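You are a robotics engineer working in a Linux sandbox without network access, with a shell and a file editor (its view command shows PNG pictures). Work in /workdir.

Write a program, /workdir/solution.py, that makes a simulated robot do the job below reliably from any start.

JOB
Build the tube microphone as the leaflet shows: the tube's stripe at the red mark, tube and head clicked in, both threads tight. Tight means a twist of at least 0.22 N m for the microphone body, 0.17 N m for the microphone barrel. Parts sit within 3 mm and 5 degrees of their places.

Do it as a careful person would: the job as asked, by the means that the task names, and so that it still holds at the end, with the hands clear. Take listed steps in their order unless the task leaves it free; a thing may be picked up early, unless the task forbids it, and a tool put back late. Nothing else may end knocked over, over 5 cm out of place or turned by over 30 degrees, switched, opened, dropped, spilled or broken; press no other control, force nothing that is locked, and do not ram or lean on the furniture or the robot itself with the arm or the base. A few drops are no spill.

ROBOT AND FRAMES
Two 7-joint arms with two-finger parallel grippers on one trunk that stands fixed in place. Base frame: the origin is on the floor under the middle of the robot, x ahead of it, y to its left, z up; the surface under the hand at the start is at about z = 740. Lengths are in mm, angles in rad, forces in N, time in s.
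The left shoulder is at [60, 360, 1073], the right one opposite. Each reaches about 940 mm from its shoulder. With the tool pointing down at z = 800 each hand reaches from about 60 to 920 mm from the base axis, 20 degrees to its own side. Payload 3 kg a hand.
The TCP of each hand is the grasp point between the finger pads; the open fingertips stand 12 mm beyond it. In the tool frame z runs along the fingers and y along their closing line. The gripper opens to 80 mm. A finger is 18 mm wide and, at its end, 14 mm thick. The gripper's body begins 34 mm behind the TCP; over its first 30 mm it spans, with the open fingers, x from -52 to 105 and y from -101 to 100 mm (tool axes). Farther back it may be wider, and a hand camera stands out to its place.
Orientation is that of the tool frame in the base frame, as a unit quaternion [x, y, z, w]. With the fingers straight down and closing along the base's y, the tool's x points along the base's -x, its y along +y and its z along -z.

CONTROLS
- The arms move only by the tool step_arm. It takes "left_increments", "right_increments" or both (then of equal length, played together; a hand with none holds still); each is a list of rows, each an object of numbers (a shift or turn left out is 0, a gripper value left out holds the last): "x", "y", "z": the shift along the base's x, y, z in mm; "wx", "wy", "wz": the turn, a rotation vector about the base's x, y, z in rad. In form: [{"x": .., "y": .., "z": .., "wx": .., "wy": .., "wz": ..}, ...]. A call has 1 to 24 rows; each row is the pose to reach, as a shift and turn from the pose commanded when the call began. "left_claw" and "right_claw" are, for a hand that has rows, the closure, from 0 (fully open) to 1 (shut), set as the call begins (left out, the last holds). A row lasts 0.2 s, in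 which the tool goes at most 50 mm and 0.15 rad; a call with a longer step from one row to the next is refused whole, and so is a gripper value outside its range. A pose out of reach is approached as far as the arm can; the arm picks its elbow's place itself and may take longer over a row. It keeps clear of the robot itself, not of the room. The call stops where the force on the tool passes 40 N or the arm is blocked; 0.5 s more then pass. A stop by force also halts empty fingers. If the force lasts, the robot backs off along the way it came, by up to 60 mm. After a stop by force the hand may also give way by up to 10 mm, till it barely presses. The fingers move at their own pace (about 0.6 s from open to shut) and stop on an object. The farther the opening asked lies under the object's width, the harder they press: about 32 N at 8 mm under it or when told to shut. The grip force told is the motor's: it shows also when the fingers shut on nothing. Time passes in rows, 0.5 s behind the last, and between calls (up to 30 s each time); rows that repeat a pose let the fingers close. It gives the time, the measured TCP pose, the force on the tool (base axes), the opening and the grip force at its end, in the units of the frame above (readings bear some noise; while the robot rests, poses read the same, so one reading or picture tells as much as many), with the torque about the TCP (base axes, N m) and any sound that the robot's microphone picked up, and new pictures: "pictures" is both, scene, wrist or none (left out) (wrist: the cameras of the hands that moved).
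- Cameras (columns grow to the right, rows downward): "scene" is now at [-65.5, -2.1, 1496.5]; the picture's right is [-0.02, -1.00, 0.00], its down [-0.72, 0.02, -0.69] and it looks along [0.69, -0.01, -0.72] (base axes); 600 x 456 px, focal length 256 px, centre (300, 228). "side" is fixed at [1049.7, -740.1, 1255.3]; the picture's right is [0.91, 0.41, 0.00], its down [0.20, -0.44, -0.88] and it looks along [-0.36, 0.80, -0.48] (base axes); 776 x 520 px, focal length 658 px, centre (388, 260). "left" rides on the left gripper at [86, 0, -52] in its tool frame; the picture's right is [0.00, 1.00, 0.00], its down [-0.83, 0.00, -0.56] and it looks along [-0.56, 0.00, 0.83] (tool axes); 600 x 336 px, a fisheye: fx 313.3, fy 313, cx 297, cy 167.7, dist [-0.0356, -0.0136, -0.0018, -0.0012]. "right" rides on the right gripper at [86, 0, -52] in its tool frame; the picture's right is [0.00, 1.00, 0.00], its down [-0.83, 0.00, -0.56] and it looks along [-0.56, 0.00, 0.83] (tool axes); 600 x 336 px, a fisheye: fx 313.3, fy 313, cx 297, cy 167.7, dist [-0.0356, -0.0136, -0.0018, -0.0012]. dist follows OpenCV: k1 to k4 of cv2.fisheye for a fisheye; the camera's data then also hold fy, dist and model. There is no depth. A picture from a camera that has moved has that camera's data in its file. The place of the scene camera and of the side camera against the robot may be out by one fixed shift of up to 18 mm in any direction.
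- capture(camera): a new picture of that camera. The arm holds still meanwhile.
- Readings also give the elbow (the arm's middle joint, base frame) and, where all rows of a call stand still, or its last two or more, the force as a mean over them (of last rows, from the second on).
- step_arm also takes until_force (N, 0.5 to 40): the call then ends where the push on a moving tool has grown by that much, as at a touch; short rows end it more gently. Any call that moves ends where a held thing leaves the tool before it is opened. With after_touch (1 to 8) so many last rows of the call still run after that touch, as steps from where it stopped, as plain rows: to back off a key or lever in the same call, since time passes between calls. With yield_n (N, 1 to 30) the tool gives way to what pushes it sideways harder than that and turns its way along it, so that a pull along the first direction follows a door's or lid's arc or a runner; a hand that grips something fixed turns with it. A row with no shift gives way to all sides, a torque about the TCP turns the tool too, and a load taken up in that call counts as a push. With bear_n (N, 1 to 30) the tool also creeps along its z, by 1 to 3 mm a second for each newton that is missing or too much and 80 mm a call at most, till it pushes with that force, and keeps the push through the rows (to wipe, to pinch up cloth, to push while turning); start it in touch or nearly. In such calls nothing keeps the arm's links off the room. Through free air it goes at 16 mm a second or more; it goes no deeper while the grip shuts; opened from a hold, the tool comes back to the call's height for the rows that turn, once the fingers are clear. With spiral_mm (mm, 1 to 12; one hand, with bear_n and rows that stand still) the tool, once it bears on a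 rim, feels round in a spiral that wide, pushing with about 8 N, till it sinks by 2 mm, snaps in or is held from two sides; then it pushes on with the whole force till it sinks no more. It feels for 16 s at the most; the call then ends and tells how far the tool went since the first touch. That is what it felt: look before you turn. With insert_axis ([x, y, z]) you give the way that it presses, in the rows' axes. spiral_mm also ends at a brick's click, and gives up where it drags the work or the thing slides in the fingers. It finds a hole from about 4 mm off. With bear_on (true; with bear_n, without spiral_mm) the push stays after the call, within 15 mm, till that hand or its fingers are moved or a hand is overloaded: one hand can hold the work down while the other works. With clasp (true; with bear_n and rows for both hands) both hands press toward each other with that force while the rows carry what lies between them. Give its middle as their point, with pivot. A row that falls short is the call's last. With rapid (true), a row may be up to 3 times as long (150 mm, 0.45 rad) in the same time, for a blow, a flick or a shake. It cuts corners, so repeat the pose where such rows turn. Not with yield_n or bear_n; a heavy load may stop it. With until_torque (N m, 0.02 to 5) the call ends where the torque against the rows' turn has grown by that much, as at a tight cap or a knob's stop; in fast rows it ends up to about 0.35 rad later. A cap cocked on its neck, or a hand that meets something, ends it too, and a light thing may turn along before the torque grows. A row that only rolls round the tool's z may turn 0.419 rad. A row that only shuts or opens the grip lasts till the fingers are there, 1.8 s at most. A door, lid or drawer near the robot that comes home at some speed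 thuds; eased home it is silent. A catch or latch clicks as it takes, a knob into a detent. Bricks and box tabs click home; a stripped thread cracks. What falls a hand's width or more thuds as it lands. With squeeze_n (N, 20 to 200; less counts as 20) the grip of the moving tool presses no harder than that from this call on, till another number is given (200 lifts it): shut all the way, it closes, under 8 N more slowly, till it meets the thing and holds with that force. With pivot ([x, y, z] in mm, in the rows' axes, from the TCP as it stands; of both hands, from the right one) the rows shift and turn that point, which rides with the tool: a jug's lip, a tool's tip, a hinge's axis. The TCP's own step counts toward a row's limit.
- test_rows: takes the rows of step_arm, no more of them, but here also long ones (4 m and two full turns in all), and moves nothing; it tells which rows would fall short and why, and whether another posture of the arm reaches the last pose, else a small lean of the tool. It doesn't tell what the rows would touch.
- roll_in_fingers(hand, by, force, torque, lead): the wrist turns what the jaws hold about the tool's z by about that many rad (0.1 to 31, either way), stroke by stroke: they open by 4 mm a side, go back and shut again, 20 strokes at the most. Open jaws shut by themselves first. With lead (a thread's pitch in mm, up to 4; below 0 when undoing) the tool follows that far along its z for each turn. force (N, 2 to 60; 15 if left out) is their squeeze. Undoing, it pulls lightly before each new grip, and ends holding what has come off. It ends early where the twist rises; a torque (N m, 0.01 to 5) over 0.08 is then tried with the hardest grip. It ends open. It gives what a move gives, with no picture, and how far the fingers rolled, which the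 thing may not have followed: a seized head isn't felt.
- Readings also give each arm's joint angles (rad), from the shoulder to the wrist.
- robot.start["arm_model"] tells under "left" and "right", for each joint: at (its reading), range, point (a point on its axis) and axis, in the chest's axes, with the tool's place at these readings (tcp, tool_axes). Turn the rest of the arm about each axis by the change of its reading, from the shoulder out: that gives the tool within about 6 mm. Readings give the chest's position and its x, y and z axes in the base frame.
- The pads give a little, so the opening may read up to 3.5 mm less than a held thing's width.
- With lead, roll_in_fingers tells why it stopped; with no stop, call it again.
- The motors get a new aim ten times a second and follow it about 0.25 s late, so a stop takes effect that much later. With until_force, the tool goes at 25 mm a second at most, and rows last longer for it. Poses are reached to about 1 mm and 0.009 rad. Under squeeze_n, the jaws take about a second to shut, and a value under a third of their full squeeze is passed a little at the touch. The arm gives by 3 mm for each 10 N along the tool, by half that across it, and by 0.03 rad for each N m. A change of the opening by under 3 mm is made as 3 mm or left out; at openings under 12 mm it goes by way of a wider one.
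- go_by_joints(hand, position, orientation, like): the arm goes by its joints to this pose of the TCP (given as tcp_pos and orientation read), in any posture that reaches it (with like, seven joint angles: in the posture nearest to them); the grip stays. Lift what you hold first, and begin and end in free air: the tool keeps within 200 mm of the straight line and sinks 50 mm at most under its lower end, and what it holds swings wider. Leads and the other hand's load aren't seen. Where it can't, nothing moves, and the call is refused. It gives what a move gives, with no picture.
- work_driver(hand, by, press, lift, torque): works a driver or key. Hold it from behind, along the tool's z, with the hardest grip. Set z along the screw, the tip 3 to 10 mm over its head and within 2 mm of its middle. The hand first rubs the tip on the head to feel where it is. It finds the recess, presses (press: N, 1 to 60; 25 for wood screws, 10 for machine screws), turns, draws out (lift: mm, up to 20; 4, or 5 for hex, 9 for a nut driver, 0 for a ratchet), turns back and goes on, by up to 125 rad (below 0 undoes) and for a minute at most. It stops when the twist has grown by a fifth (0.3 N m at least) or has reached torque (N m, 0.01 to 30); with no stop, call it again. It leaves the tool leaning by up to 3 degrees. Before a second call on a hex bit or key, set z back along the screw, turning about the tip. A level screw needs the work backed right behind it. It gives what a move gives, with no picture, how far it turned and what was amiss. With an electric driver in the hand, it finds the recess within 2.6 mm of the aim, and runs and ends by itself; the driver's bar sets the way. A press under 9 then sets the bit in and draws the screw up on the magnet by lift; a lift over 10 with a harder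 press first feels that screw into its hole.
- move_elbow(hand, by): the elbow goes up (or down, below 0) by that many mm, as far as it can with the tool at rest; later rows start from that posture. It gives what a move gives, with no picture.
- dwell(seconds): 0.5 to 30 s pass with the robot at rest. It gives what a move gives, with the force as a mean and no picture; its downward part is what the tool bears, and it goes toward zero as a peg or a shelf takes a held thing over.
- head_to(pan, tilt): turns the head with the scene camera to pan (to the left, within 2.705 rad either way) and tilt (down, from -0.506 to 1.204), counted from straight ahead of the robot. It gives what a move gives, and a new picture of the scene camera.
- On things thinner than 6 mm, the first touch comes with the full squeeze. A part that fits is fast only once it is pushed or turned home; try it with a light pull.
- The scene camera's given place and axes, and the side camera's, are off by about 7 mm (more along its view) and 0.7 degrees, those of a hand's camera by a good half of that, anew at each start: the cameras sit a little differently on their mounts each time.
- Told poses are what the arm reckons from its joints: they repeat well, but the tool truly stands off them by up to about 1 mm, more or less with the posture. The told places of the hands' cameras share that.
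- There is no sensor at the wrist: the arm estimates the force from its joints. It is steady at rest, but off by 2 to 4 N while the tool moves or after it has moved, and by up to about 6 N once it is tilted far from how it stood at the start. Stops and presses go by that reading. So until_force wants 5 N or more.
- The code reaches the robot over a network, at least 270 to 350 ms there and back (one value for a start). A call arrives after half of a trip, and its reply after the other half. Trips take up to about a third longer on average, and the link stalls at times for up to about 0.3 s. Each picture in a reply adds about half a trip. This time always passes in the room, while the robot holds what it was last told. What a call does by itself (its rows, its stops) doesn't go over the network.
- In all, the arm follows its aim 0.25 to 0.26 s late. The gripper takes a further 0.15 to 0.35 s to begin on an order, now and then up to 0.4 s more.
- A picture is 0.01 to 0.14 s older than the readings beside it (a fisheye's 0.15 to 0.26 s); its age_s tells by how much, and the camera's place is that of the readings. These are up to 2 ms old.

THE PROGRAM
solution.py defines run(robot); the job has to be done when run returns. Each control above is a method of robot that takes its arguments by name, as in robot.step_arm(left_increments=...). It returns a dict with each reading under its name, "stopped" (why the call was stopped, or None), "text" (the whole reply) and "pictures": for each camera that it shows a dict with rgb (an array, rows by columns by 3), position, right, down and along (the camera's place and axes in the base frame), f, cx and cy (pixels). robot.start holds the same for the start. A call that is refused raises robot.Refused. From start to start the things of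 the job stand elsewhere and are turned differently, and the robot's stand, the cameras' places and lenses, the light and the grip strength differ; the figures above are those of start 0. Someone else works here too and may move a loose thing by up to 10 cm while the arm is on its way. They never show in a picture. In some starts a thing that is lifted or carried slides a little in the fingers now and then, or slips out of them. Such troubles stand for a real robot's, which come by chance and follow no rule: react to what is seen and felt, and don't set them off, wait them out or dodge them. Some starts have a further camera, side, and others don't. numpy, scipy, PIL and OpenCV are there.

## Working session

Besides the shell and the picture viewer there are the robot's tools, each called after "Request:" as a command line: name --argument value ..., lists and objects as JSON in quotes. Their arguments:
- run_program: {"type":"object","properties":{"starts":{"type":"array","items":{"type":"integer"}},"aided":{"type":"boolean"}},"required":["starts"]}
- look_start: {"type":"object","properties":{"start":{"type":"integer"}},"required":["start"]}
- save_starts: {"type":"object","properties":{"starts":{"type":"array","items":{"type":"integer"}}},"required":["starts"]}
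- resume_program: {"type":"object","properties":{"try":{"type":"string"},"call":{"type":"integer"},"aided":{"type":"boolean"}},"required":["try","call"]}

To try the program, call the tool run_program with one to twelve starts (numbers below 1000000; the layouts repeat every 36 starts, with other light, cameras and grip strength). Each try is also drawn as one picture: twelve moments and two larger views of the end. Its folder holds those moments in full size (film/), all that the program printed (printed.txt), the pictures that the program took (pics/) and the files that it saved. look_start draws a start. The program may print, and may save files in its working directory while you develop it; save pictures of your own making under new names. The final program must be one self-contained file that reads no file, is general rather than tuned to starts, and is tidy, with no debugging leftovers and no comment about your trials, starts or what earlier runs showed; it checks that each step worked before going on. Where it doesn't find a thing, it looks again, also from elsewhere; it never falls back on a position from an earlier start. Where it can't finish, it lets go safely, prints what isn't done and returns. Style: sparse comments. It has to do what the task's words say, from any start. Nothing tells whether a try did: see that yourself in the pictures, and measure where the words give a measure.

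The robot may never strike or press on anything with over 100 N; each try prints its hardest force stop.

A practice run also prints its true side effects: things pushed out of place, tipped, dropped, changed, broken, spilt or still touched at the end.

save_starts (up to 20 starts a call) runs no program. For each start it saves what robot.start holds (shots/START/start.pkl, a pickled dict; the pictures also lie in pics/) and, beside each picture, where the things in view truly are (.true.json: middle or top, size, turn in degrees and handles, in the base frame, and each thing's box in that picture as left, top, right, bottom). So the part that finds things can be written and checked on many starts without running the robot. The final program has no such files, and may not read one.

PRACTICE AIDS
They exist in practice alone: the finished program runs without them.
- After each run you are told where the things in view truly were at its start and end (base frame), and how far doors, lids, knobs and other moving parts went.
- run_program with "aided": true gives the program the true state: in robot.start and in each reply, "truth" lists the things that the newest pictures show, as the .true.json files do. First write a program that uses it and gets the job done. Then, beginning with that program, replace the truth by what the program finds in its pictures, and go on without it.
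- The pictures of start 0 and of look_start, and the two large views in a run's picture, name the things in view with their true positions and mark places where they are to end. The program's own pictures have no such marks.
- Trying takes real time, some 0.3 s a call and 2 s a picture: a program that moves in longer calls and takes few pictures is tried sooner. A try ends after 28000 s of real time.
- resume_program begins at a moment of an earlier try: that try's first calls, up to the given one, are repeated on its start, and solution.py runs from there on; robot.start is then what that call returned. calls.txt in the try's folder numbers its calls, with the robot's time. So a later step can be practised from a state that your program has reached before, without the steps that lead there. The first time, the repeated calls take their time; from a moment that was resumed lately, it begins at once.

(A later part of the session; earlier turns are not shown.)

```bash
cd /workdir/dev; cat g_rig.py h_scout.py
```

```text
# ---------------------------------------------------------------- planning and moving

TRUNK = Box((-300, 150), (-460, 460), (0, 1150))
SELF = (ARM_BALLS[:, 0] == 4) & (ARM_BALLS[:, 3] < -50)


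class Rig:
    """The robot with what it knows of the table."""

    def __init__(self, robot):
        self.robot, self.reading = robot, dict(robot.start)
        self.arms = {hand: Arm(hand, robot.start) for hand in HANDS}
        self.mounts = {hand: np.eye(4) for hand in HANDS}
        self.bias = {hand: np.zeros(3) for hand in HANDS}
        self.at = {hand: self.told(hand) for hand in HANDS}
        self.casts = dict.fromkeys(HANDS)
        self.things, self.fences = {}, []
        self.held = {}  # hand: (part, its pose in the tool frame)
        self.widths = {}

    def call(self, control, **arguments):
        try:
            reply = getattr(self.robot, control)(**arguments)
        except self.robot.Refused as refusal:
            raise Trouble(f"{control} was refused: {refusal}") from None
        self.reading.update(reply)
        return reply

    def told(self, hand):
        axes = Rotation.from_quat(self.reading[f"{hand}_orientation"]).as_matrix()
        return pose(self.reading[f"{hand}_tcp_pos"] + self.bias[hand], axes)

    def joints(self, hand):
        return np.array(self.reading[f"{hand}_joint angles"])

    def opening(self, hand):
        return self.reading[f"{hand}_grip_width"]

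    def look(self, hand):
        view = View(self.call("capture", camera=hand)["pictures"][hand], self.mounts[hand])
        self.at[hand] = view.tool = view.told @ inv(CAMERA)
        self.bias[hand] = view.tool[:3, 3] - self.reading[f"{hand}_tcp_pos"]
        view.hand, view.opening, view.cast = hand, self.opening(hand), self.casts[hand]
        view.blockers = [(view.tool, hand_solid(view.opening))]
        return view

    def clearance(self, hand, Q, opening, load=None, floor=TABLE, skip=(), partner=None):
        """Least distance of the arm, the hand and its load from everything else, for each posture."""
        in_hand = hand_balls(opening)
        n, palm, fingers = np.cumsum([len(ARM_BALLS), len(PALM_BALLS), 2 * len(FINGER)])
        if load:
            name, grip = load
            in_hand = np.vstack([in_hand, np.c_[put(grip, BULK[name][:, :3]), BULK[name][:, 3]]])
        centres, radii = self.arms[hand].balls(Q, in_hand)
        radii[n:palm] += 2
        room = centres[..., 2] - radii - floor
        room[:, palm:] += 1
        room[:, fingers:] += 10

        other, things = OTHER[hand], dict(self.things)
        if other in self.held and other not in skip:
            things[self.held[other][0]] = self.at[other] @ self.held[other][1]
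        for name, T in things.items():
            if name not in skip:
                near = np.linalg.norm(centres - T[:3, 3], axis=-1) - radii < EXTENT[name] + 30
                found = SHAPES[name].distance(put(inv(T), centres[near])) - SLACK.get(name, 0)
                room[near] = np.minimum(room[near], found - np.broadcast_to(radii, near.shape)[near])
        for box in self.fences:
            room = np.minimum(room, box.distance(centres) - radii)

        if other not in skip:
            others, sizes = self.arms[other].balls(self.joints(other) if partner is None else partner, OUTER_BALLS)
            for centre, size in zip(others[0], sizes):
                if (abs(centre - centres[:, :n]).max(-1) < 330).any():
                    room = np.minimum(room, np.linalg.norm(centres - centre, axis=-1) - radii - size)
        room[:, 9:] = np.minimum(room[:, 9:], TRUNK.distance(centres[:, 9:]) - radii[9:])
        for k in np.flatnonzero(SELF):
            own = np.linalg.norm(centres[:, n:] - centres[:, k, None], axis=-1) - radii[n:] - radii[k]
            room[:, n:] = np.minimum(room[:, n:], own)
        return room.min(1)

    def plan(self, hand, paths, opening, load=None, from_here=False, **options):
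        """Rates straight-line paths of the tool, and gives the best posture to begin each in."""
        arm, paths = self.arms[hand], np.array(paths)
        first, index = arm.postures(paths[:, 0])
        if from_here:
            first, index = np.tile(self.joints(hand), (len(paths), 1)), np.arange(len(paths))
        Q, ease, room = first, np.full(len(first), 0.4), np.full(len(first), 20.0)
        for k in range(paths.shape[1]):
            if len(Q):
                Q, reached = arm.solve(paths[index, k], Q, 8)
                ease = np.minimum(ease, arm.ease(Q))
                keep = reached & (ease > 0.06)
                if keep.any():
                    room[keep] = np.minimum(room[keep], self.clearance(hand, Q[keep], opening, load, **options))
                keep &= room > 0
                first, index, Q, ease, room = (a[keep] for a in (first, index, Q, ease, room))
        merit = (np.sqrt(ease / 0.4) + np.sqrt(room / 20) - 0.1 * abs(first[:, 4])
                 - 0.03 * abs(first - self.joints(hand)).max(1))
        scores, postures = np.full(len(paths), -np.inf), np.zeros((len(paths), 7))
        order = np.argsort(merit)
        scores[index[order]], postures[index[order]] = merit[order], first[order]
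        return scores, postures

    def lifts(self, hand, q):
        """Postures higher and higher over q, drawn in where the arm would be stretched."""
        arm = self.arms[hand]
        chain = [q]
        for _ in range(8):
            T = arm.tool(chain[-1])
            inward = unit((arm.shoulder - T[:3, 3]) * (1, 1, 0))
            goals = np.array([moved(T, 50 * Z + draw * inward) for draw in (0, 20, 45)])
            Q, reached = arm.solve(goals, [chain[-1]] * 3, 10)
            good = np.flatnonzero(reached & (arm.ease(Q) > 0.03))
            if T[2, 3] > 1130 or not len(good):
                break
            chain.append(Q[good[0]])
        return chain

    def route(self, hand, goal):
        """Postures that lead to the goal clear of everything, as low as may be."""
        arm, here = self.arms[hand], self.joints(hand)
        room = lambda Q: self.clearance(hand, Q, self.opening(hand), self.held.get(hand), TABLE + 40)
        free = lambda a, b, least: room(line(a, b, 0.03)).min() > least
        ends = np.minimum(room([here, goal]) - 2, 15)
        ups, downs = ([q for q in self.lifts(hand, end) if free(end, q, least)]
                      for end, least in zip((here, goal), ends))
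        pairs = sorted(((a, b) for a in ups for b in downs),
                       key=lambda pair: sum(arm.tool(q)[2, 3] for q in pair) + max(arm.tool(q)[2, 3] for q in pair))
        for a, b in pairs:
            if free(a, b, min(room([a, b]).min() - 2, 15)):
                return [a, b, goal]
        random = np.random.default_rng(0)
        for _ in range(150):
            a, b = ups[-1], downs[-1]
            via = np.clip((a + b) / 2 + random.normal(0, 0.5, 7), arm.low + 0.1, arm.high - 0.1)
            least = min(room([a, b]).min() - 2, 15)
            if room(via)[0] > 20 and free(a, via, least) and free(via, b, least):
                return [a, via, b, goal]
        raise Trouble(f"no clear way for the {hand} arm")

    def swing(self, hand, goal):
        """Moves the joints evenly to a posture."""
        hops = int(np.ceil((abs(goal - self.joints(hand)) / ([0.9] * 6 + [2.5]) - 0.01).max()))
        for q in np.linspace(self.joints(hand), goal, hops + 1)[1:]:
            T = self.arms[hand].tool(q)
            reply = self.call("go_by_joints", hand=hand, position=T[:3, 3].tolist(), like=q.tolist(),
                              orientation=Rotation.from_matrix(T[:3, :3]).as_quat().tolist())
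            self.at[hand] = self.told(hand)
            if reply["stopped"]:
                raise Trouble(reply["stopped"])
            self.check_grip(hand)

    def check_grip(self, hand):
        if hand in self.held and self.opening(hand) < self.widths[hand] - 2.5:
            raise Trouble(f"the {self.held.pop(hand)[0]} has slipped out of the fingers")

    def travel(self, hand, goal):
        for stop in self.route(hand, goal):
            self.swing(hand, stop)

    def go(self, hand, paths, costs=0.0, **options):
        """Travels to the beginning of the best of these paths, and tells which it is."""
        scores, postures = self.plan(hand, paths, self.opening(hand), self.held.get(hand), **options)
        best = np.argmax(scores - costs)
        if scores[best] == -np.inf:
            raise Trouble(f"the {hand} arm can't get there")
        self.travel(hand, postures[best])
        return best

    def step(self, hand, goal, speed=120, rest=0, **options):
        """One straight move of the tool."""
        here = self.at[hand]
        way = np.r_[goal[:3, 3] - here[:3, 3], rotvec(goal[:3, :3] @ here[:3, :3].T)]
        count = max(np.linalg.norm(way[:3]) / (0.2 * speed), np.linalg.norm(way[3:]) / 0.12, 1)
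        count = min(int(np.ceil(count)), 24 - rest)
        rows = [dict(zip(("x", "y", "z", "wx", "wy", "wz"), (way * min(1, (k + 1) / count)).tolist()))
                for k in range(count + rest)]
        reply = self.call("step_arm", **{f"{hand}_increments": rows}, **options)
        self.at[hand] = self.told(hand) if reply["stopped"] or "bear_n" in options else goal
        self.check_grip(hand)
        return reply

    def glide(self, hand, goal, speed=120):
        """Moves the tool in a straight line through free air."""
        for _ in range(3):
            stopped = self.step(hand, goal, speed)["stopped"]
            if stopped:
                raise Trouble(stopped)
            if gap(self.told(hand), goal) < 3:
                return
            self.at[hand] = self.told(hand)
        raise Trouble(f"the {hand} arm fell short")

    def jaws(self, hand, opening):
        self.step(hand, self.at[hand], rest=2, **{f"{hand}_claw": float(np.clip(1 - opening / 80, 0, 1))})

    def park(self, hand):
        side = self.arms[hand].side
        spot = shift(400, 520 * side, 1130)
        if gap(self.at[hand], spot) > 20:
            self.go(hand, [[spot @ spin(Z, side * yaw) @ DOWN] for yaw in (0.4, -1.2, -2.4)])


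# ---------------------------------------------------------------- keeping track of the things

STATIONS = (((430, 340), (430, 40), (730, 40), (730, 340)), ((580, 480), (380, 190), (590, 190), (800, 190)))
YAWS = np.linspace(0, 2 * np.pi, 24, endpoint=False)
LOOSE = ("ring", "barrel", "body", "tube", "head", "washer")


def grasp(height, yaw=0.0, lean=0.0):
    """A tool pose in a part's frame. It leans about the closing line; -pi/2 puts the camera by the lower end."""
    return spin(Z, yaw) @ shift(z=height) @ DOWN @ spin(Y, lean)


def backed(T, *distances):
    return [T @ shift(z=-distance) for distance in distances]


def aim(eye, target, right):
    """The tool pose that puts the hand's camera at the eye, looking at the target."""
    z = unit(np.subtract(target, eye))
    x = unit(right - z * (right @ z))
    return pose(eye, np.c_[x, np.cross(z, x), z]) @ inv(CAMERA)


def rolled_like(T, model):
    """The pose turned about its own z to lie nearest to the model."""
    twist = T[:3, :3].T @ model[:3, :3]
    return T @ spin(Z, np.arctan2(twist[1, 0] - twist[0, 1], twist[0, 0] + twist[1, 1]))


class Scout(Rig):
    def known(self, *but):
        return [(T, SHAPES[name]) for name, T in self.things.items() if name not in but]

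    def room(self, points, *but):
        """Distance of the points from the nearest thing."""
        return np.min([shape.distance(put(inv(T), points)) for T, shape in self.known(*but)], axis=0)

    def overview(self, stations):
        """Pictures of the whole table from both hands, taken high above it."""
        views = []
        for hand in HANDS:
            self.park(OTHER[hand])
            self.jaws(hand, 80)
            for x, y in stations:
                eye = np.array([x, y * self.arms[hand].side, 1160.0])
                near = x < 600
                self.go(hand, [[aim(eye, (x + 90 if near else x - 10, 0.94 * eye[1], TABLE), Y if near else -Y)]])
                views.append(self.look(hand))
            if self.casts[hand] is None:
                own = views[-len(stations):]
                self.casts[hand], self.mounts[hand] = mat_colour(own), find_mount(own)
                for view in own:
                    view.cast = self.casts[hand]
        return views

    def find(self, names):
        """Finds these things anew, from more places if need be. Gives the pictures."""
        views = []
        for stations in STATIONS:
            views += self.overview(stations)
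            for name in names:
                self.things.pop(name, None)
            for name in names:
                T, quality = Search(name, views, self.known()).best()
                if quality > 0.2:
                    self.things[name] = T
                    if name == "rack":
                        self.things["shield"] = T @ shift(-62, 0, 2)
            if all(name in self.things for name in names):
                break
        return views

    def study_tube(self):
        """From afar its glass hardly shows, nor so which way it lies."""
        if "tube" in self.things:
            self.spot("tube", self.peer(put(self.things["tube"], 15 * Z), distance=110))

    def survey(self):
        for hand in HANDS:
            self.glide(hand, moved(self.at[hand], max(1110 - self.at[hand][2, 3], 0) * Z))
        views = self.find(("leaflet", "rack", "foot", *LOOSE))
        for name in ("leaflet", "rack", "foot"):
            if name not in self.things:
                raise Trouble(f"the {name} isn't to be seen")
        upright = [(T, SHAPES[name]) for name, T in self.things.items()
                   if name in ("foot", "rack", "ring", "body", "washer") and T[2, 2] > 0.99]
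        for hand in HANDS:
            self.mounts[hand] = find_mount([view for view in views if view.hand == hand], upright)
        self.fence_off(Search("foot", views, self.known()))
        self.study_tube()

    def fence_off(self, search):
        """Keeps the arms out of what lies beyond the sides of the mat."""
        for side in (-1, 1):
            ys = side * np.arange(380, 800, 10)
            ground = np.stack(np.meshgrid(np.arange(450, 900, 15), ys, [TABLE], indexing="ij"), -1)[:, :, 0]
            beyond = ys[np.median(search.presence("mat", ground), axis=0) < 0.2]
            if len(beyond):
                self.fences.append(Box((200, 1300), sorted((beyond[0] + 10 * side, 1500 * side)), (0, 1010)))

    def peer(self, point, hands=HANDS, distance=90):
        """A close picture of a point, from the hand that gets there best."""
        slants = [(yaw, lean) for yaw in YAWS[::2] for lean in (0, -0.3, 0.3, -0.6)]
        paths = [backed(shift(*point) @ grasp(0, *slant), distance) for slant in slants]
        costs = np.abs(slants)[:, 1]
        hand = max(hands, key=lambda hand: (self.plan(hand, paths, 80, skip=(OTHER[hand],))[0] - costs).max())
        self.park(OTHER[hand])
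        self.jaws(hand, 80)
        self.go(hand, paths, costs)
        return self.look(hand)

    def spot(self, name, view, radius=40):
        """Looks for a part on the table near its last place. Tells whether it is there."""
        last = self.things[name]
        view.cast = light_at(view, last[:3, 3])
        search = Search(name, [view], self.known(name))
        T, quality = search.settle(last)
        if quality < 0.45:
            T, quality = max((T, quality), search.best(last[:2, 3] - radius, last[:2, 3] + radius),
                             key=lambda result: result[1])
        if quality > 0.25:
            self.things[name] = T
        return quality > 0.25
```

```bash
cd /workdir/dev; cat i_hands.py j_build.py
```

```text
# ---------------------------------------------------------------- taking and passing parts

# Height of the grasp point on a part, and the width there: from its top end, and from its side.
END_GRIP = {"foot": (17, 10), "washer": (13, 43), "body": (20, 52), "tube": (38, 27), "ring": (13, 39),
            "barrel": (76, 52), "head": (1, 50), "shield": (212, 10)}
SIDE_GRIP = {"tube": (8, 33), "barrel": (26, 52), "head": (-32, 23)}
PLAY = 16
Grasp = namedtuple("Grasp", "pose width cost")
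Choice = namedtuple("Choice", "hand grasp opening posture")


def end_grasps(name, leans=(0,)):
    height, width = END_GRIP[name]
    base, yaws = STUD if name == "foot" else np.eye(4), YAWS[6::12] if name == "shield" else YAWS
    return [Grasp(base @ grasp(height + min(8 * abs(lean), 3) * (height < 15), yaw, lean), width, 1.5 * abs(lean))
            for yaw in yaws for lean in {*leans, *np.negative(leans)}]


def side_grasps(name):
    height, width = SIDE_GRIP[name]
    return [Grasp(grasp(height, yaw, -np.pi / 2 - lean), width, abs(lean) + 2 * abs(np.sin(yaw)))
            for yaw in YAWS for lean in (0, -0.15, 0.15, 0.3, 0.5)]


def any_grasps(name, T):
    """Grasps that will do to bring a part to a better place."""
    leans = np.arange(-0.75, 0.76, 0.25)
    over = lambda height, yaws, rolls, width: [
        Grasp(inv(T) @ shift(*put(T, height * Z)) @ grasp(0, yaw, lean) @ spin(X, roll), width, abs(lean) + 2 * abs(roll))
        for yaw in yaws for lean in leans for roll in rolls]
    if name == "head":
        return over(0, YAWS, (-0.25, 0, 0.25), 50)
    if T[2, 2] > 0.9:
        return end_grasps(name, leans)
    spans = {"tube": ((8, 33), (28, 27), (40, 27)), "barrel": ((20, 52), (50, 52), (72, 52)), "body": ((13, 52),)}[name]
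    grasps = [Grasp(grasp(height, yaw, flip * np.pi / 2 + lean) @ shift(z=-3), width, abs(lean) + 2 * abs(np.sin(yaw)))
              for height, width in spans for yaw in YAWS for flip in (-1, 1) for lean in leans]
    if name == "tube":
        grasps += over(22, bearing(T[:, 2]) + np.array([-0.5, 0.5]) * np.pi, (0,), 71)
    return grasps


class Hands(Scout):
    def choose(self, name, grasps, hands=HANDS, play=PLAY):
        """The hand that can best take a part, with its best grasp, or None."""
        T, options = self.things[name], []
        for width in {g.width for g in grasps}:
            closed, opening = hand_balls(width + 4), min(width + play, 80)
            fit_for = [g for g in grasps if g.width == width and (T @ g.pose)[2, 2] < -0.6
                       and (SHAPES[name].distance(put(g.pose, closed[:, :3])) > closed[:, 3]).all()]
            for hand in hands if fit_for else ():
                paths = [backed(T @ g.pose, 80, 40, 15, 0) for g in fit_for]
                scores, postures = self.plan(hand, paths, opening, skip=(OTHER[hand], name))
                options += [(score - g.cost, Choice(hand, g, opening, q))
                            for score, g, q in zip(scores, fit_for, postures) if score > -np.inf]
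        return max(options, key=lambda option: option[0])[1] if options else None

    def best_grasp(self, name, users):
        """A grasp that gets the part by its top end into one of these hands, at once or by passing it."""
        if name == "shield":
            return self.choose(name, end_grasps(name, (0, 0.15, 0.3, 0.45)), users)
        if self.things[name][2, 2] > 0.9:
            return self.choose(name, end_grasps(name), users)
        return name in SIDE_GRIP and self.choose(name, side_grasps(name), [OTHER[hand] for hand in users])

    def sight(self, hand, name):
        view = self.look(hand)
        if name == "shield":
            self.things[name], share = fit(SHAPES[name], self.things[name], [view], (4, 4, 0.1, 0.003, 0.003, 0.02),
                                           others=self.known(name, "rack"))
            return share > 0.3
        return self.spot(name, view)

    def close_in(self, hand, name, G, width, T):
        """Feels its way to the grasp G on a part at T, and shuts the fingers."""
        self.glide(hand, T @ G @ shift(z=-25))
        self.step(hand, T @ G, 25, until_force=12)
        if gap(self.at[hand], T @ G) > 4:
            raise Trouble(f"the fingers met something on their way to the {name}")
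        self.jaws(hand, max(width - (4 if name == "ring" else 12), 0))
        if abs(self.opening(hand) - width + 1.5) > 4:
            raise Trouble(f"the fingers missed the {name}")
        self.held[hand], self.widths[hand] = (name, inv(G)), self.opening(hand)

    def pick(self, name, choice):
        """Grips a part, unless a close look shows that the grasp won't do."""
        hand, G, planned = choice.hand, choice.grasp.pose, self.things[name]
        self.park(OTHER[hand])
        self.jaws(hand, choice.opening)
        self.travel(hand, choice.posture)
        for distance in (80, 40):
            if not self.sight(hand, name):
                raise Trouble(f"the {name} isn't where it was")
            T = rolled_like(self.things[name], planned) if name in ROUND else self.things[name]
            path = backed(T @ G, distance, 40, 15, 0)
            if (gap(T, planned) > 15 or between(T[:3, 2], planned[:3, 2]) > 0.3
                    or self.plan(hand, [path], choice.opening, from_here=True, skip=(name,))[0][0] == -np.inf):
                return False
            self.glide(hand, path[0])
            self.glide(hand, path[1])
            planned = T
        self.close_in(hand, name, G, choice.grasp.width, T)
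        del self.things[name]
        return True

    def check_load(self, hand, view=None):
        """Finds how the part now sits in the fingers. A tilt is hard to see from here, so it has to be plain."""
        name, grip = self.held[hand]
        view = view or self.look(hand)
        (T, share), (tilted, more) = (fit(SHAPES[name], view.tool @ grip, [view], freedom, view.tool) for freedom in
                                      ((1.5, 0.2, 1.5, 1e-4, 1e-4, 1e-4), (4, 0.2, 4, 1e-4, 0.12, 1e-4)))
        self.held[hand] = name, inv(view.tool) @ (tilted if more > share + 0.12 else T)

    def let_go(self, hand, opening, back=60):
        name, grip = self.held.pop(hand)
        self.things[name] = self.at[hand] @ grip
        self.jaws(hand, opening)
        self.glide(hand, self.at[hand] @ shift(z=-back))

    def free_spots(self):
        """Places on the mat, the roomiest and nearest to the middle first."""
        spots = lattice(range(440, 821, 30), range(-330, 331, 30), (TABLE + 20,), 0)[:, :3]
        room = np.minimum(self.room(spots), self.room(spots + 80 * Z))
        merit = np.minimum(room, 130) - 0.15 * np.linalg.norm(spots[:, :2] - (600, 0), axis=1)
        return [shift(*spots[k, :2], TABLE) for k in np.argsort(-merit) if room[k] > 55]

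    def put_down(self, hand, users=HANDS):
        """Sets the held part down where it can be taken well."""
        self.check_load(hand)
        name, grip = self.held[hand]
        upright = name not in SIDE_GRIP
        rests = [rest @ spin(Z, roll) for rest in RESTS[name] if (rest[2, 2] > 0.9) == upright for roll in YAWS]
        rest = min(rests, key=lambda rest: (rest @ inv(grip))[2, 2])
        for spot in self.free_spots()[:40]:
            places = [spot @ spin(Z, yaw) @ rest for yaw in YAWS]
            paths = [[moved(T @ inv(grip), lift * Z) for lift in (50, 0)] for T in places]
            scores, postures = self.plan(hand, paths, self.widths[hand] + PLAY, (name, grip), skip=(OTHER[hand],))
            for k in np.argsort(-scores)[:min(4, (scores > -np.inf).sum())]:
                self.things[name] = places[k]
                handy = self.best_grasp(name, users)
                del self.things[name]
                if handy:
                    self.park(OTHER[hand])
                    self.travel(hand, postures[k])
                    self.glide(hand, moved(paths[k][1], 12 * Z))
                    self.step(hand, moved(paths[k][1], -3 * Z), 15, until_force=6)
                    self.let_go(hand, min(self.widths[hand] + PLAY, 80))
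                    return
        raise Trouble(f"there is no room to set the {name} down")

    def meet(self, holder, own, theirs, opening):
        """Slants the held part between the hands, and brings the other one before the grasp `theirs`."""
        other = OTHER[holder]
        name, grip = self.held[holder]
        grip = rolled_like(grip, inv(own))
        self.held[holder] = name, grip
        side = self.arms[holder if own[2, 2] < -0.7 else other].side
        sites = np.array([shift(x, y, z) @ spin(Z, yaw + side * np.pi / 2) @ spin(Y, np.pi / 4) @ shift(z=-END_GRIP[name][0])
                          for x in range(450, 751, 60) for y in range(-200, 201, 100) for z in (860, 900, 950)
                          for yaw in (-0.5, 0, 0.5)])
        sweep = circle(110, END_GRIP[name][0] + 55, 20)[0]
        sites = sites[[self.room(put(T, sweep)).min() > 40 for T in sites]]
        holding, first = self.plan(holder, [backed(T @ inv(grip), 0, 50, 100) for T in sites], 60, (name, grip), skip=(other,))
        coming, _ = self.plan(other, [backed(T @ theirs, 80, 40, 0) for T in sites], opening, skip=(holder,))
        merit = holding + coming - sites[:, 2, 3] / 150
        for k in np.argsort(-merit)[:min(12, (merit > -np.inf).sum())]:
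            if self.plan(other, [backed(sites[k] @ theirs, 80, 40, 0)], opening, partner=first[k], skip=(name,))[0][0] > -np.inf:
                self.park(other)
                self.travel(holder, first[k])
                self.jaws(other, opening)
                self.check_load(holder)
                self.go(other, [backed(self.at[holder] @ self.held[holder][1] @ theirs, 80, 40, 0)], skip=(name,))
                return
        raise Trouble(f"there is no room for both hands at the {name}")

    def watch(self, holder):
        """The other hand's picture of the held part, and the part's pose in it."""
        name, grip = self.held[holder]
        view = self.look(OTHER[holder])
        view.blockers.append((self.at[holder], hand_solid(self.opening(holder))))
        T, share = fit(SHAPES[name], self.at[holder] @ grip, [view], (2, 2, 2, 1e-4, 0.03, 1e-4), self.at[holder])
        return view, T

    def hand_over(self, giver):
        """Passes a part held from its side to the other hand, which takes it by its top end."""
        taker, name = OTHER[giver], self.held[giver][0]
        height, width = END_GRIP[name]
        G = grasp(height, np.pi)
        self.meet(giver, grasp(SIDE_GRIP[name][0], 0, -np.pi / 2), G, width + PLAY)
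        for _ in range(2):
            _, T = self.watch(giver)
            self.glide(taker, T @ G @ shift(z=-50))
        self.close_in(taker, name, G, width, T)
        del self.held[giver]
        self.jaws(giver, 80)
        self.glide(giver, self.at[giver] @ shift(z=-80))
        return taker

    def take(self, name, users=HANDS):
        """Gets a part by its top end into one of these hands, and tells which."""
        for _ in range(8):
            if name not in self.things:
                raise Trouble(f"the {name} isn't to be seen")
            best = choice = self.best_grasp(name, users)
            for play in (PLAY, 8):
                if not choice and name in ROUND:
                    choice = self.choose(name, any_grasps(name, self.things[name]), HANDS, play)
            if not choice:
                break
            if not self.pick(name, choice):
                continue
            hand = choice.hand
            self.glide(hand, moved(self.at[hand], 40 * Z), 60)
            if not best:
                self.put_down(hand, users)
            else:
                return hand if choice.grasp.pose[2, 2] < -0.7 else self.hand_over(hand)
        raise Trouble(f"no hand can take the {name}")


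# ---------------------------------------------------------------- building

# What each part sits on, where, and how far above that it enters.
SEATS = {"washer": ("foot", STUD, 25), "body": ("foot", STUD @ shift(z=14), 11), "tube": ("body", shift(z=48), 14),
         "ring": ("tube", shift(z=16), 42), "barrel": ("body", shift(z=26), 80), "head": ("barrel", shift(z=140.4), 10),
         "shield": ("foot", SLOT @ shift(z=-18), 18)}
TWIST = {"body": 0.35, "barrel": 0.27}
DEGREES = np.radians(np.arange(360))
AROUND = np.c_[np.cos(DEGREES), np.sin(DEGREES), 0 * DEGREES]


def peak(profile):
    """Angle and height of the highest narrow peak in a profile round a circle."""
    best = sum(np.roll(profile, k) for k in range(-3, 4)).argmax()
    near = np.arange(-12, 13)
    values = np.roll(profile, -best)[near]
    weights = np.maximum(values - values.max() / 2, 1e-9)
    return np.radians(best + weights @ near / weights.sum()), values.max()


def base_profile(view, T):
    """Paleness round the tube's base, where it faces the camera."""
    points = put(T, 16.4 * AROUND[:, None] + np.linspace(3, 13, 11)[:, None] * Z)
    facing = (unit(view.eye - points[:, 5]) * (AROUND @ T[:3, :3].T)).sum(1) > 0.4
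    pale = np.percentile(sample(view.logs, view.project(points))[..., 1:].mean(-1), 25, axis=1)
    return np.ma.array(pale - np.median(pale[facing]), mask=~facing)


def stripe_in(profiles):
    """A glint stays put while the tube turns, so the stripe is what all pictures agree on."""
    profiles = np.ma.array(profiles)
    return peak((profiles.min(0) + np.ma.median(profiles, 0)).filled(0) / 2)


class Builder(Hands):
    def __init__(self, robot):
        super().__init__(robot)
        self.built, self.users = ["foot"], HANDS

    def seat(self, name):
        base, offset, _ = SEATS[name]
        return self.things[base] @ offset

    def sight_work(self, view, others=()):
        """Moves what is built to where the picture shows it."""
        foot = self.things["foot"]
        work = Group(*[Placed(inv(foot) @ self.things[name], solid) for name in self.built for solid in SHAPES[name].solids])
        T, share = fit(work, foot, [view], (3, 3, 0.3, 1e-4, 1e-4, 0.02), others=[*others, *self.known(*self.built)])
        for name in self.built:
            self.things[name] = T @ inv(foot) @ self.things[name]
        return share

    def set_on(self, hand):
        """Lines the held part up over its seat, and lowers it till it bears on something."""
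        name, grip = self.held[hand]
        entry = SEATS[name][2]
        yaws = {"tube": (0,), "shield": (0, np.pi)}.get(name, YAWS)
        goal = lambda yaw, lift: moved(self.seat(name) @ spin(Z, yaw) @ inv(self.held[hand][1]), lift * Z)
        self.park(OTHER[hand])
        paths = [[goal(yaw, lift) for lift in (entry + 30, entry, 0)] for yaw in yaws]
        scores, postures = self.plan(hand, paths, self.widths[hand] + PLAY, skip=(name,))
        if scores.max() == -np.inf:
            raise Trouble(f"the {hand} arm can't set the {name} on")
        yaw = yaws[scores.argmax()]
        self.travel(hand, postures[scores.argmax()])
        for lift in (entry + 12, entry + 5, entry + 5):
            view = self.look(hand)
            self.check_load(hand, view)
            self.sight_work(view, [(view.tool @ self.held[hand][1], SHAPES[name])])
            self.glide(hand, goal(yaw, lift), 40)
        self.step(hand, goal(yaw, -2), 15, until_force=7)
        return self.height(hand)

    def height(self, hand):
        """How far the held part is above its seat."""
        name, grip = self.held[hand]
        return (self.told(hand) @ grip)[2, 3] - self.seat(name)[2, 3]

    def feel_in(self, hand, force):
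        return self.step(hand, self.at[hand], rest=2, bear_n=force, spiral_mm=3, insert_axis=[0, 0, -1])

    def roll_wrist(self, hand, angle):
        goal = np.r_[self.joints(hand)[:6], angle]
        if self.clearance(hand, line(self.joints(hand), goal, 0.1), self.opening(hand), self.held[hand]).min() < 0:
            raise Trouble(f"there is no room to turn the {hand} wrist")
        self.swing(hand, goal)

    def inspect(self, hand):
        """Turns the held part before the other hand's camera, to learn its tilt and where the tube's stripe is."""
        arm, (name, grip), now = self.arms[hand], self.held[hand], self.joints(hand)[6]
        rolls = np.linspace(arm.low[6] + 0.15, arm.high[6] - 0.15, 9)
        rolls = rolls if now < rolls.mean() else rolls[::-1]
        tilts, weights, profiles = [], [], []
        for roll in rolls if name == "tube" else [now + np.pi / 2 * np.sign(rolls.mean() - now)]:
            self.roll_wrist(hand, roll)
            view, T = self.watch(hand)
            tilts.append(rotvec((inv(self.at[hand]) @ T @ inv(grip))[:3, :3])[1])
            weights.append((self.at[hand][:3, 1] @ view.tool[:3, 2]) ** 2)
            profiles.append(base_profile(view, T))
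        grip = spin(Y, np.average(tilts, weights=weights)) @ grip
        if name == "tube":
            angle, strength = stripe_in(profiles)
            if strength < 0.25:
                raise Trouble("the tube's stripe isn't to be seen")
            grip = grip @ spin(Z, angle)
        self.held[hand] = name, grip

    def find_mark(self, view):
        """Sets the built body's x through its red mark."""
        T, others = self.things["body"], self.known("body")
        T, _ = fit(SHAPES["body"], T, [view], (2, 2, 1, 1e-4, 1e-4, 1e-4), others=others)
        points = put(T, AROUND[:, None] * np.linspace(13, 18, 6)[:, None] + 48 * Z)
        redness = (sample(view.logs, view.project(points)) @ (1, -1, 0)).mean(1)
        angle, strength = peak(redness - np.median(redness))
        if strength < 0.2:
            raise Trouble("the body's red mark isn't to be seen")
        self.things["body"], _ = fit(SHAPES["body"], T @ spin(Z, angle), [view], (1, 1, 0.5, 1e-4, 1e-4, 0.03),
                                     others=others)

    def misfit(self, name, view):
        """How far a part that was let go stands above its seat, as the picture shows it."""
        self.sight_work(view)
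        seat = rolled_like(self.seat(name), self.things[name])
        self.things[name], share = fit(SHAPES[name], seat, [view], (0.4, 0.4, 4, 0.01, 0.01, 1e-4), others=self.known(name))
        return self.things[name][2, 3] - seat[2, 3], share
```

```bash
cd /workdir/dev; cat z_debug.py main_a.py main_b.py off.py dv.py sv.py truth.py; ls /workdir /workdir/runs
```

```text
# ================================================================ DEBUG (dev only)
import pickle, time, re, copy
np.set_printoptions(precision=2, suppress=True, linewidth=200)
DBG = dict(n=0, views=[], log=None, truth={}, t0=time.time())
def dlog(*a):
    if DBG['log'] is None: DBG['log'] = open('log.txt', 'w')
    print(f"[{DBG['n']}]", *a, file=DBG['log'], flush=True)
_call = Rig.call
def _dcall(self, control, **k):
    r = _call(self, control, **k)
    DBG['n'] += 1
    hand = k.get('hand') or k.get('camera') or ('left' if 'left_increments' in k else 'right')
    opts = {a: (round(b, 2) if isinstance(b, float) else b) for a, b in k.items() if not a.endswith('increments') and a not in ('position', 'like', 'orientation', 'hand', 'camera')}
    rows = k.get(hand + '_increments')
    way = np.array([rows[-1].get(c, 0) for c in ('x', 'y', 'z', 'wx', 'wy', 'wz')]) if rows else ''
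    extra = [l for l in r['text'].split('\n') if not re.match(r'(left_|right_|time_s|chest|head pan)', l)] if control != 'capture' else []
    g = self.reading
    dlog(f"t{g['time_s']:.0f}", control, hand, way, opts, '->', np.array(g[hand + '_tcp_pos']), 'F', np.array(g[hand + '_ft_force']), 'M', np.array(g[hand + '_moment']), 'w', g[hand + '_grip_width'], g[hand + '_finger_force'], re.sub(r"\w+ joints allow[^]]*]|the commanded pose.*|stops so far: \d+, the hardest at \d+ N", '', ' '.join(extra)))
    for t in r.get('truth', ()):
        DBG['truth'][t['name']] = t
    return r
Rig.call = _dcall
_look = Rig.look
def _dlook(self, hand):
    v = _look(self, hand)
    v.n, v.fits = DBG['n'], []
    DBG['views'].append(dict(n=v.n, hand=hand, picture=v.picture, mount=v.mount, opening=v.opening, cast=v.cast, fits=v.fits,
                             things=dict(self.things), held=dict(self.held), at=dict(self.at), truth=dict(DBG['truth'])))
    return v
Rig.look = _dlook
_fit = fit
def fit(shape, T, views, freedom, frame=None, others=()):
    R, share = _fit(shape, T, views, freedom, frame, others)
    axes = np.eye(3) if frame is None else frame[:3, :3]
    if len(views) == 1 and hasattr(views[0], 'fits'):
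        name = next((n for n, s in SHAPES.items() if s is shape), 'group')
        v = views[0]
        v.fits.append((name, R, share, v.project(put(R, visible_outline(v, shape, R, others)[0])), __import__('sys')._getframe(1).f_code.co_name))
        if v.fits[-1][-1] != 'settle':
            dlog('   fit', name, v.fits[-1][-1], f'{share:.2f}', 'at', R[:3, 3], 'moved', (R[:3, 3] - T[:3, 3]) @ axes, np.degrees(rotvec(R[:3, :3] @ T[:3, :3].T) @ axes))
    return R, share
def _wrap(cls, name, show=lambda self, r, a: ''):
    f = getattr(cls, name)
    def g(self, *a, **k):
        r = f(self, *a, **k)
        dlog('  ', name, *[x for x in a if isinstance(x, str)], show(self, r, a))
        return r
    setattr(cls, name, g)
_P = lambda T: f"{T[:3, 3]} hd {np.degrees(bearing(T[:, 2 if T[2, 2] < .99 else 0])):.0f} tilt {np.degrees(np.arccos(np.clip(T[2, 2], -1, 1))):.0f}"
_wrap(Search, 'best', lambda s, r, a: f'{s.name} q {r[1]:.2f} {_P(r[0])}')
_wrap(Scout, 'spot', lambda s, r, a: f'{r} {_P(s.things[a[0]])}')
_wrap(Hands, 'choose', lambda s, r, a: r and f'{r.hand} w{r.grasp.width} cost {r.grasp.cost:.2f}')
_stripe = stripe_in
def stripe_in(p):
    r = _stripe(p); dlog('   stripe', np.degrees(r[0]).round(1), round(r[1], 2), [(round(np.degrees(a)), round(float(b), 2)) for a, b in (peak(x.filled(0)) for x in p)]); return r
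def TR(name):
    t = DBG['truth'].get({'foot':'microphone foot','washer':'shock washer','ring':'tube damper ring','body':'microphone body','tube':'microphone tube','barrel':'microphone barrel','head':'capsule head','shield':'pop shield'}[name])
    return t and f"TRUE {name} {t['centre']} yaw {t['yaw']} tilt {t['tilt']} z {t['foot_top_z']}"
def checkpoint(job, tag):
    dlog('CHECKPOINT', tag)
    pickle.dump({k: v for k, v in job.__dict__.items() if k not in ('robot', 'reading', 'fences')} | dict(n=DBG['n'], fence_ends=[b.ends for b in job.fences], reading={k: v for k, v in job.reading.items() if k != 'pictures'}, arms=None, model={k: job.reading.get(k) for k in ('arm_model', 'chest position')}), open(f'cp_{DBG["n"]}_{tag}.pkl', 'wb'))
def restore(robot, cls, blob):
    import base64
    st = pickle.loads(base64.b64decode(blob))
    robot.start.update({k: v for k, v in st['model'].items() if k not in robot.start})
    job = cls(robot); DBG['n'] = st.pop('n')
    job.fences = [Box(*e) for e in st.pop('fence_ends')]
    for k in ('arms', 'model', 'reading'): st.pop(k)
    job.__dict__.update(st)
    return job
def dump():
    for d in DBG['views']:
        d['picture'] = dict(d['picture'])
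        d['picture']['rgb'] = cv2.imencode('.png', d['picture']['rgb'])[1]
    pickle.dump(DBG['views'], open('views.pkl', 'wb'))
    print('calls', DBG['n'], 'real', round(time.time() - DBG['t0']))
def run(robot):
    job=Builder(robot)
    try:
        job.survey(); checkpoint(job,'survey')
        for name in ('washer','body'):
            hand=job.take(name); checkpoint(job,'took_'+name)
            h=job.set_on(hand); dlog('height',h); checkpoint(job,'set_'+name)
            if name=='washer':
                if h>3:
                    job.feel_in(hand,10); dlog('height',job.height(hand))
                job.let_go(hand,60); job.built.append(name); job.look(hand)
            else:
                job.look(hand)
                for k in range(3):
                    job.call('roll_in_fingers',hand=hand,by=6.28,force=15,torque=0.35,lead=2.0); job.at[hand]=job.told(hand); job.look(hand)
    except Trouble as e:
        print('TROUBLE',e)
    finally: dump()
def run(robot):
    job=restore(robot,Builder,BLOB); hand='right'; DBG['n']=282; job.held={}
    t=DBG['truth']
    def yaws():
        job.call('capture',camera=hand); return [t.get('microphone '+k,{}).get('yaw') for k in('barrel','body','foot')]
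    def tw(step,n,stop=9):
        o=[]
        for _ in range(n):
            r=job.step(hand,job.at[hand]@spin(Z,np.radians(step)),rest=1); o.append(r['right_moment'][2])
            if o[-1]>stop: break
        print(step,o,yaws())
    try:
        job.look(hand); print(job.reading['right_moment'],yaws()); job.jaws(hand,0); print(job.reading['right_moment'])
        tw(-0.7,12); tw(-4,3); tw(1.5,30,0.45); job.jaws(hand,66); print(job.reading['right_moment'],yaws()); job.jaws(hand,0)
        tw(-0.7,14); tw(-4,3); tw(1.5,30,0.8); job.jaws(hand,66); print(job.reading['right_moment'],yaws()); job.jaws(hand,0)
        tw(-0.7,14)
    except Trouble as e:
        print('TROUBLE',e)
    finally: dump()
exec(open('/workdir/dev/dv.py').read())
import time
class R:
    Refused=Exception
def world(s):
    r=R(); r.start=start(s); j=Hands(r); t=truth(s)
    for n in('foot','washer','ring','leaflet','body'):
        if NAMES[n] in t: j.things[n]=tpose(t[NAMES[n]])
    j.things['shield']=tpose(t[NAMES['shield']])@shift(z=2); j.things['rack']=j.things['shield']@shift(-62,0,-2)@spin(Z,np.pi)
    for n,mid,dy in(('tube',22,-61),('barrel',52,180),('head',-11,180)):
        k=t[NAMES[n]]; h=pickle.load(open('/workdir/dev/headings.pkl','rb')).get((s,n),d2r(k['yaw']+dy))
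        j.things[n]=lie(*k['centre'],h,d2r(k['tilt']))@shift(z=-mid)
    return j
if __name__=='__main__':
  for s in range(int(sys.argv[1]),36,2):
    j=world(s); out=[]; t0=time.time()
    for n in('foot','washer','body','tube','ring','barrel','head','shield'):
        c=j.choose(n,side_grasps(n) if n in SIDE_GRIP else end_grasps(n))
        if not c and n in ROUND:
            c=j.choose(n,any_grasps(n,j.things[n])); k='fetch'
            if not c: c=j.choose(n,any_grasps(n,j.things[n]),8); k='TIGHT'
            out.append(f"{n} {k} w{c.grasp.width} {c.grasp.cost:.2f}" if c else n+' NONE')
        elif not c: out.append(n+' NONE')
        elif n=='shield' and c.grasp.cost>0: out.append(f"{n} {c.grasp.cost:.2f}")
        if n!='foot': del j.things[n]
    if out: print(s,round(time.time()-t0),' | '.join(out),flush=True)
import sys,glob,pickle,json,os
sys.path.insert(0,'/workdir/dev')
from mont import *
from truth import truth,start
for _f in sorted(glob.glob('/workdir/dev/[a-y]_*.py')): exec(compile(open(_f).read(),_f,'exec'))
np.set_printoptions(precision=2,suppress=True,linewidth=170)
def draw(v,things,s=3,box=None,gamma=0.6,others=()):
    im=(255*(v.picture['rgb'][...,::-1]/255)**gamma).astype('uint8')
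    uvs=[v.project(put(T,visible_outline(v,sh,T,others)[0])) for T,sh in things]
    if box is None: x0,y0,x1,y1=0,0,*v.size
    elif isinstance(box,int):
        c=v.project(things[0][0][:3,3]) if not len(uvs[0]) else (uvs[0].min(0)+uvs[0].max(0))/2
        x0=int(np.clip(c[0]-box/2,0,v.size[0]-box)); y0=int(np.clip(c[1]-box/2,0,v.size[1]-box)); x1,y1=x0+box,y0+box
    else: x0,y0,x1,y1=box
    im=cv2.resize(im[y0:y1,x0:x1],None,fx=s,fy=s,interpolation=cv2.INTER_CUBIC)
    for uv in uvs:
        for u in uv: cv2.circle(im,tuple(int(k) for k in ((u-(x0,y0)+.5)*s-.5)*16),12,(0,255,255),-1,cv2.LINE_AA,4)
    return im
from scipy.optimize import minimize
d2r=np.radians
def survey_views(start_no):
    f=sorted(glob.glob(f'/workdir/runs/*start{start_no}/survey.pkl'))[-1]
    V={'left':[],'right':[],'scene':[]}
    for h,p,o in pickle.load(open(f,'rb')):
        v=View(p); v.hand=h
        if h!='scene': v.tool=v.told@inv(CAMERA); v.blockers=[(v.tool,hand_solid(o))]; v.opening=o
        V[h].append(v)
    return V
def tpose(t,dyaw=0): return shift(t['centre'][0],t['centre'][1],740)@spin(Z,d2r(t['yaw']+dyaw))
def edge_score(shape,T,views,w=0.6):
    s=[]
    for v in views:
        p,n=visible_outline(v,shape,T)
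        if len(p):
            uv=v.project(put(T,p)); s.append(np.sqrt(np.minimum(contrast(sample(v.logs,uv+w*n)-sample(v.logs,uv-w*n)),0.3)))
    return np.concatenate(s).mean() if s else 0
def tune(make,params,items,span=2.0,rounds=2,keys=None):
    """items: [[T,views,freedom]]"""
    params=dict(params)
    for r in range(rounds):
        for k in keys or params:
            xs=params[k]+np.linspace(-span,span,13)
            sc=np.array([np.mean([edge_score(make(**{**params,k:x}),T,vs) for T,vs,_ in items]) for x in xs])
            i=int(np.clip(sc.argmax(),1,11)); den=sc[i-1]+sc[i+1]-2*sc[i]
            params[k]=round(float(xs[i]+np.clip((sc[i-1]-sc[i+1])/(2*den-1e-12),-1,1)*(xs[1]-xs[0])),2)
        for it in items: it[0]=fit(make(**params),it[0],it[1],it[2],reaches=(4,3,2,2))[0]
        span*=0.5
    return params
def triang(obs):
    """obs: [(view,(u,v))]"""
    from scipy.optimize import least_squares
    r=least_squares(lambda p:np.concatenate([v.project(p)-uv for v,uv in obs]),obs[0][0].eye+200*obs[0][0].T[:3,2]); return r.x,abs(r.fun).max()
NAMES={'foot':'microphone foot','washer':'shock washer','ring':'tube damper ring','body':'microphone body','tube':'microphone tube','barrel':'microphone barrel','head':'capsule head','shield':'pop shield','leaflet':'leaflet'}
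FLAT=[20,20,1e-3,1e-5,1e-5,1]
def close_views(s):
    f=sorted(glob.glob(f'/workdir/runs/*start{s}/close.pkl'))[-1]; out=[]
    for n,h,p,o,t in pickle.load(open(f,'rb')):
        v=View(p); v.hand=h; v.tool=v.told@inv(CAMERA); v.blockers=[(v.tool,hand_solid(o))]; v.opening=o; v.part={b:a for a,b in NAMES.items()}[n]; v.t=t; out.append(v)
    return out
def lie(x,y,z,heading,tilt): return shift(x,y,z)@spin(Z,heading)@spin(Y,tilt)
def true_poses(s,V):
    t=full_truth(s); P={}
    for n in('foot','washer','ring','leaflet'):
        if NAMES[n] in t: P[n]=tpose(t[NAMES[n]])
    P['body']=tpose(t[NAMES['body']],-90); P['shield']=tpose(t[NAMES['shield']])@shift(z=2); P['rack']=P['shield']@shift(-62,0,-2)@spin(Z,np.pi)
    for n,mid,dy in(('tube',22,-61),('barrel',52,180),('head',-11,180)):
        k=t[NAMES[n]]; hs=[d2r(k['yaw']+dy)] if k['tilt'] in(90,96) else np.arange(0,6.28,.1)
        c=[lie(*k['centre'],h,d2r(k['tilt']))@shift(z=-mid) for h in hs]
        P[n]=max(c,key=lambda T:edge_score(SHAPES[n],T,V,1.)) if len(c)>1 else c[0]
    return P
def full_truth(s):
    t=dict(truth(s%36))
    if glob.glob(f'/workdir/runs/*start{s}/close.pkl'):
        for k,x in pickle.load(open(sorted(glob.glob(f'/workdir/runs/*start{s}/close.pkl'))[-1],'rb'))[0][4].items(): t.setdefault(k,x)
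    return t
"""sv.py run_dir n1 n2 ... : show logged views with fits. n:x0,y0,x1,y1 crops"""
exec(open('/workdir/dev/dv.py').read())
def load(run):
    run=sorted(glob.glob(f'/workdir/runs/*{run}'))[-1]; out={}
    for d in pickle.load(open(run+'/views.pkl','rb')):
        d['picture']['rgb']=cv2.imdecode(d['picture']['rgb'],1)
        v=View(d['picture'],d['mount']); v.tool=v.told@inv(CAMERA); v.blockers=[(v.tool,hand_solid(d['opening']))]
        v.__dict__.update({k:d[k] for k in('n','hand','opening','cast','fits','things','held','at','truth')}); out[d['n']]=v
    return out
def show(v,box=None,s=1,fits=True,gamma=0.7):
    im=(255*(v.picture['rgb'][...,::-1]/255)**gamma).astype('uint8')
    x0,y0,x1,y1=box or (0,0,*v.size)
    im=cv2.resize(im[y0:y1,x0:x1],None,fx=s,fy=s,interpolation=cv2.INTER_CUBIC)
    last={}
    for f in v.fits if fits else ():
        k=f[0],f[4]
        if f[4]!='settle' or k not in last or f[2]>last[k][2]: last[k]=f
    for i,f in enumerate(last.values()):
        for u in f[3]: cv2.circle(im,tuple(int(k) for k in ((u-(x0,y0)+.5)*s-.5)*16),10,[(0,255,255),(255,0,255),(255,255,0)][i%3],-1,cv2.LINE_AA,4)
    return im
if __name__=='__main__':
    ims=[];lab=[];box=None;s=1;cols=2;fits=True
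    for a in sys.argv[1:]:
        if a.startswith('r'): V=load('start'+a[1:] if '_' not in a else a[1:])
        elif a.startswith('b'): box=tuple(map(int,a[1:].split(','))) if a[1:] else None
        elif a.startswith('s'): s=float(a[1:])
        elif a.startswith('c'): cols=int(a[1:])
        elif a=='n': fits=not fits
        else: ims.append(show(V[int(a)],box,s,fits)); lab.append(a)
    mont(ims,cols,labels=lab)
import json,glob,pickle,os
def truth(s):
    T={}
    for f in glob.glob(f'/workdir/shots/{s}/pics/*.true.json'):
        for t in json.load(open(f))['things']:
            T[t['name']]=t
    return T
def start(s): return pickle.load(open(f'/workdir/shots/{s}/start.pkl','rb'))
/workdir:
__pycache__
dev
pics
runs
shots
solution.py
start0

/workdir/runs:
002_start1
004_start12
005_start12
006_start12
007_start12
008_start36
008_start37
008_start41
008_start48
009_start42
009_start43
009_start47
009_start49
009_start53
009_start61
010_start83
010_start97
011_start83
012_start83
013_start83
014_start83
015_start83
016_start83
017_start83
018_start83
019_start83
```

View /workdir/start0/pics/000_scene.png

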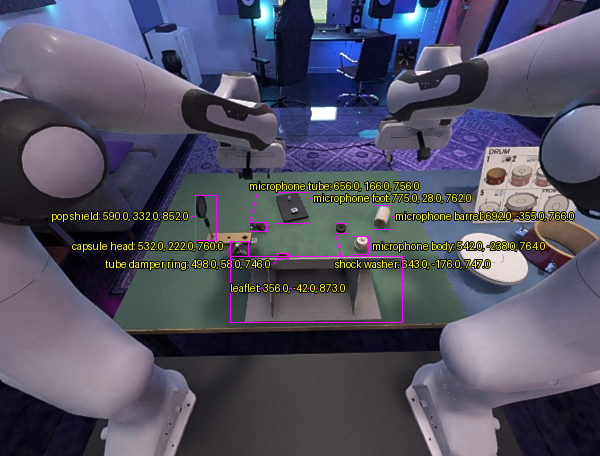

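```bash
cd /workdir; ls pics start0/pics runs/019_start83 runs/015_start83; python3 - <<'E'
import cv2
im=cv2.imread('/workdir/start0/pics/000_side.png'); print(im.shape)
E
cat shots/0/pics/000_side.true.json | head -60
```

```text
pics:

runs/015_start83:
calls.txt
cp_211_took_ring.pkl
cp_220_set_ring.pkl
cp_222_felt_ring.pkl
cp_226_done_ring.pkl
cp_261_took_barrel.pkl
cp_276_set_barrel.pkl
cp_278_felt_barrel.pkl
cp_286_done_barrel.pkl
cp_319_took_head.pkl
cp_334_set_head.pkl
cp_336_felt_head.pkl
cp_340_done_head.pkl
cp_356_took_shield.pkl
cp_365_set_shield.pkl
cp_367_felt_shield.pkl
film
film.png
log.txt
pics
printed.txt
solution.py
views.pkl

runs/019_start83:
calls.txt
film
film.png
log.txt
pics
printed.txt
solution.py
views.pkl

start0/pics:
000_left.json
000_left.png
000_right.json
000_right.png
000_scene.json
000_scene.png
000_side.json
000_side.png
(520, 776, 3)
{"time_s": 0.0, "things": [{"name": "microphone foot", "centre": [775.0, 28.0, 762.0], "size": [170.0, 110.0, 45.0], "yaw": -165.0, "tilt": 0, "foot_top_z": [740.0, 785.0], "box": [365, 265, 488, 321]}, {"name": "shock washer", "centre": [643.0, -176.0, 747.0], "size": [42.0, 42.0, 14.0], "yaw": -14.0, "tilt": 0, "foot_top_z": [740.0, 754.0], "box": [259, 332, 294, 361]}, {"name": "tube damper ring", "centre": [498.0, 58.0, 746.0], "size": [38.0, 38.0, 12.0], "yaw": 52.0, "tilt": 0, "foot_top_z": [740.0, 752.0], "box": [267, 241, 291, 258]}, {"name": "pop shield", "centre": [590.0, 332.0, 852.0], "size": [18.0, 80.0, 220.0], "yaw": 90.0, "tilt": 0, "foot_top_z": [742.0, 962.0], "box": [376, 87, 418, 195]}, {"name": "microphone body", "centre": [542.0, -238.0, 764.0], "size": [52.0, 52.0, 48.0], "yaw": 93.0, "tilt": 0, "foot_top_z": [740.0, 788.0], "box": [159, 318, 204, 371]}, {"name": "microphone tube",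 "centre": [656.0, 166.0, 756.0], "size": [33.0, 33.0, 72.0], "yaw": -23.0, "tilt": 96, "foot_top_z": [732.0, 779.0], "box": [375, 225, 411, 248]}, {"name": "microphone barrel", "centre": [692.0, -355.0, 766.0], "size": [52.0, 52.0, 104.0], "yaw": 154.0, "tilt": 90, "foot_top_z": [740.0, 792.0], "box": [175, 390, 261, 480]}, {"name": "capsule head", "centre": [532.0, 222.0, 760.0], "size": [50.0, 50.0, 71.0], "yaw": -154.0, "tilt": 67, "foot_top_z": [718.0, 802.0], "box": [326, 191, 361, 222]}, {"name": "leaflet", "centre": [356.0, -42.0, 873.0], "size": [420.0, 193.0, 265.0], "yaw": 90.0, "tilt": 0, "foot_top_z": [740.0, 1005.0], "box": [0, 66, 291, 346]}]}
```

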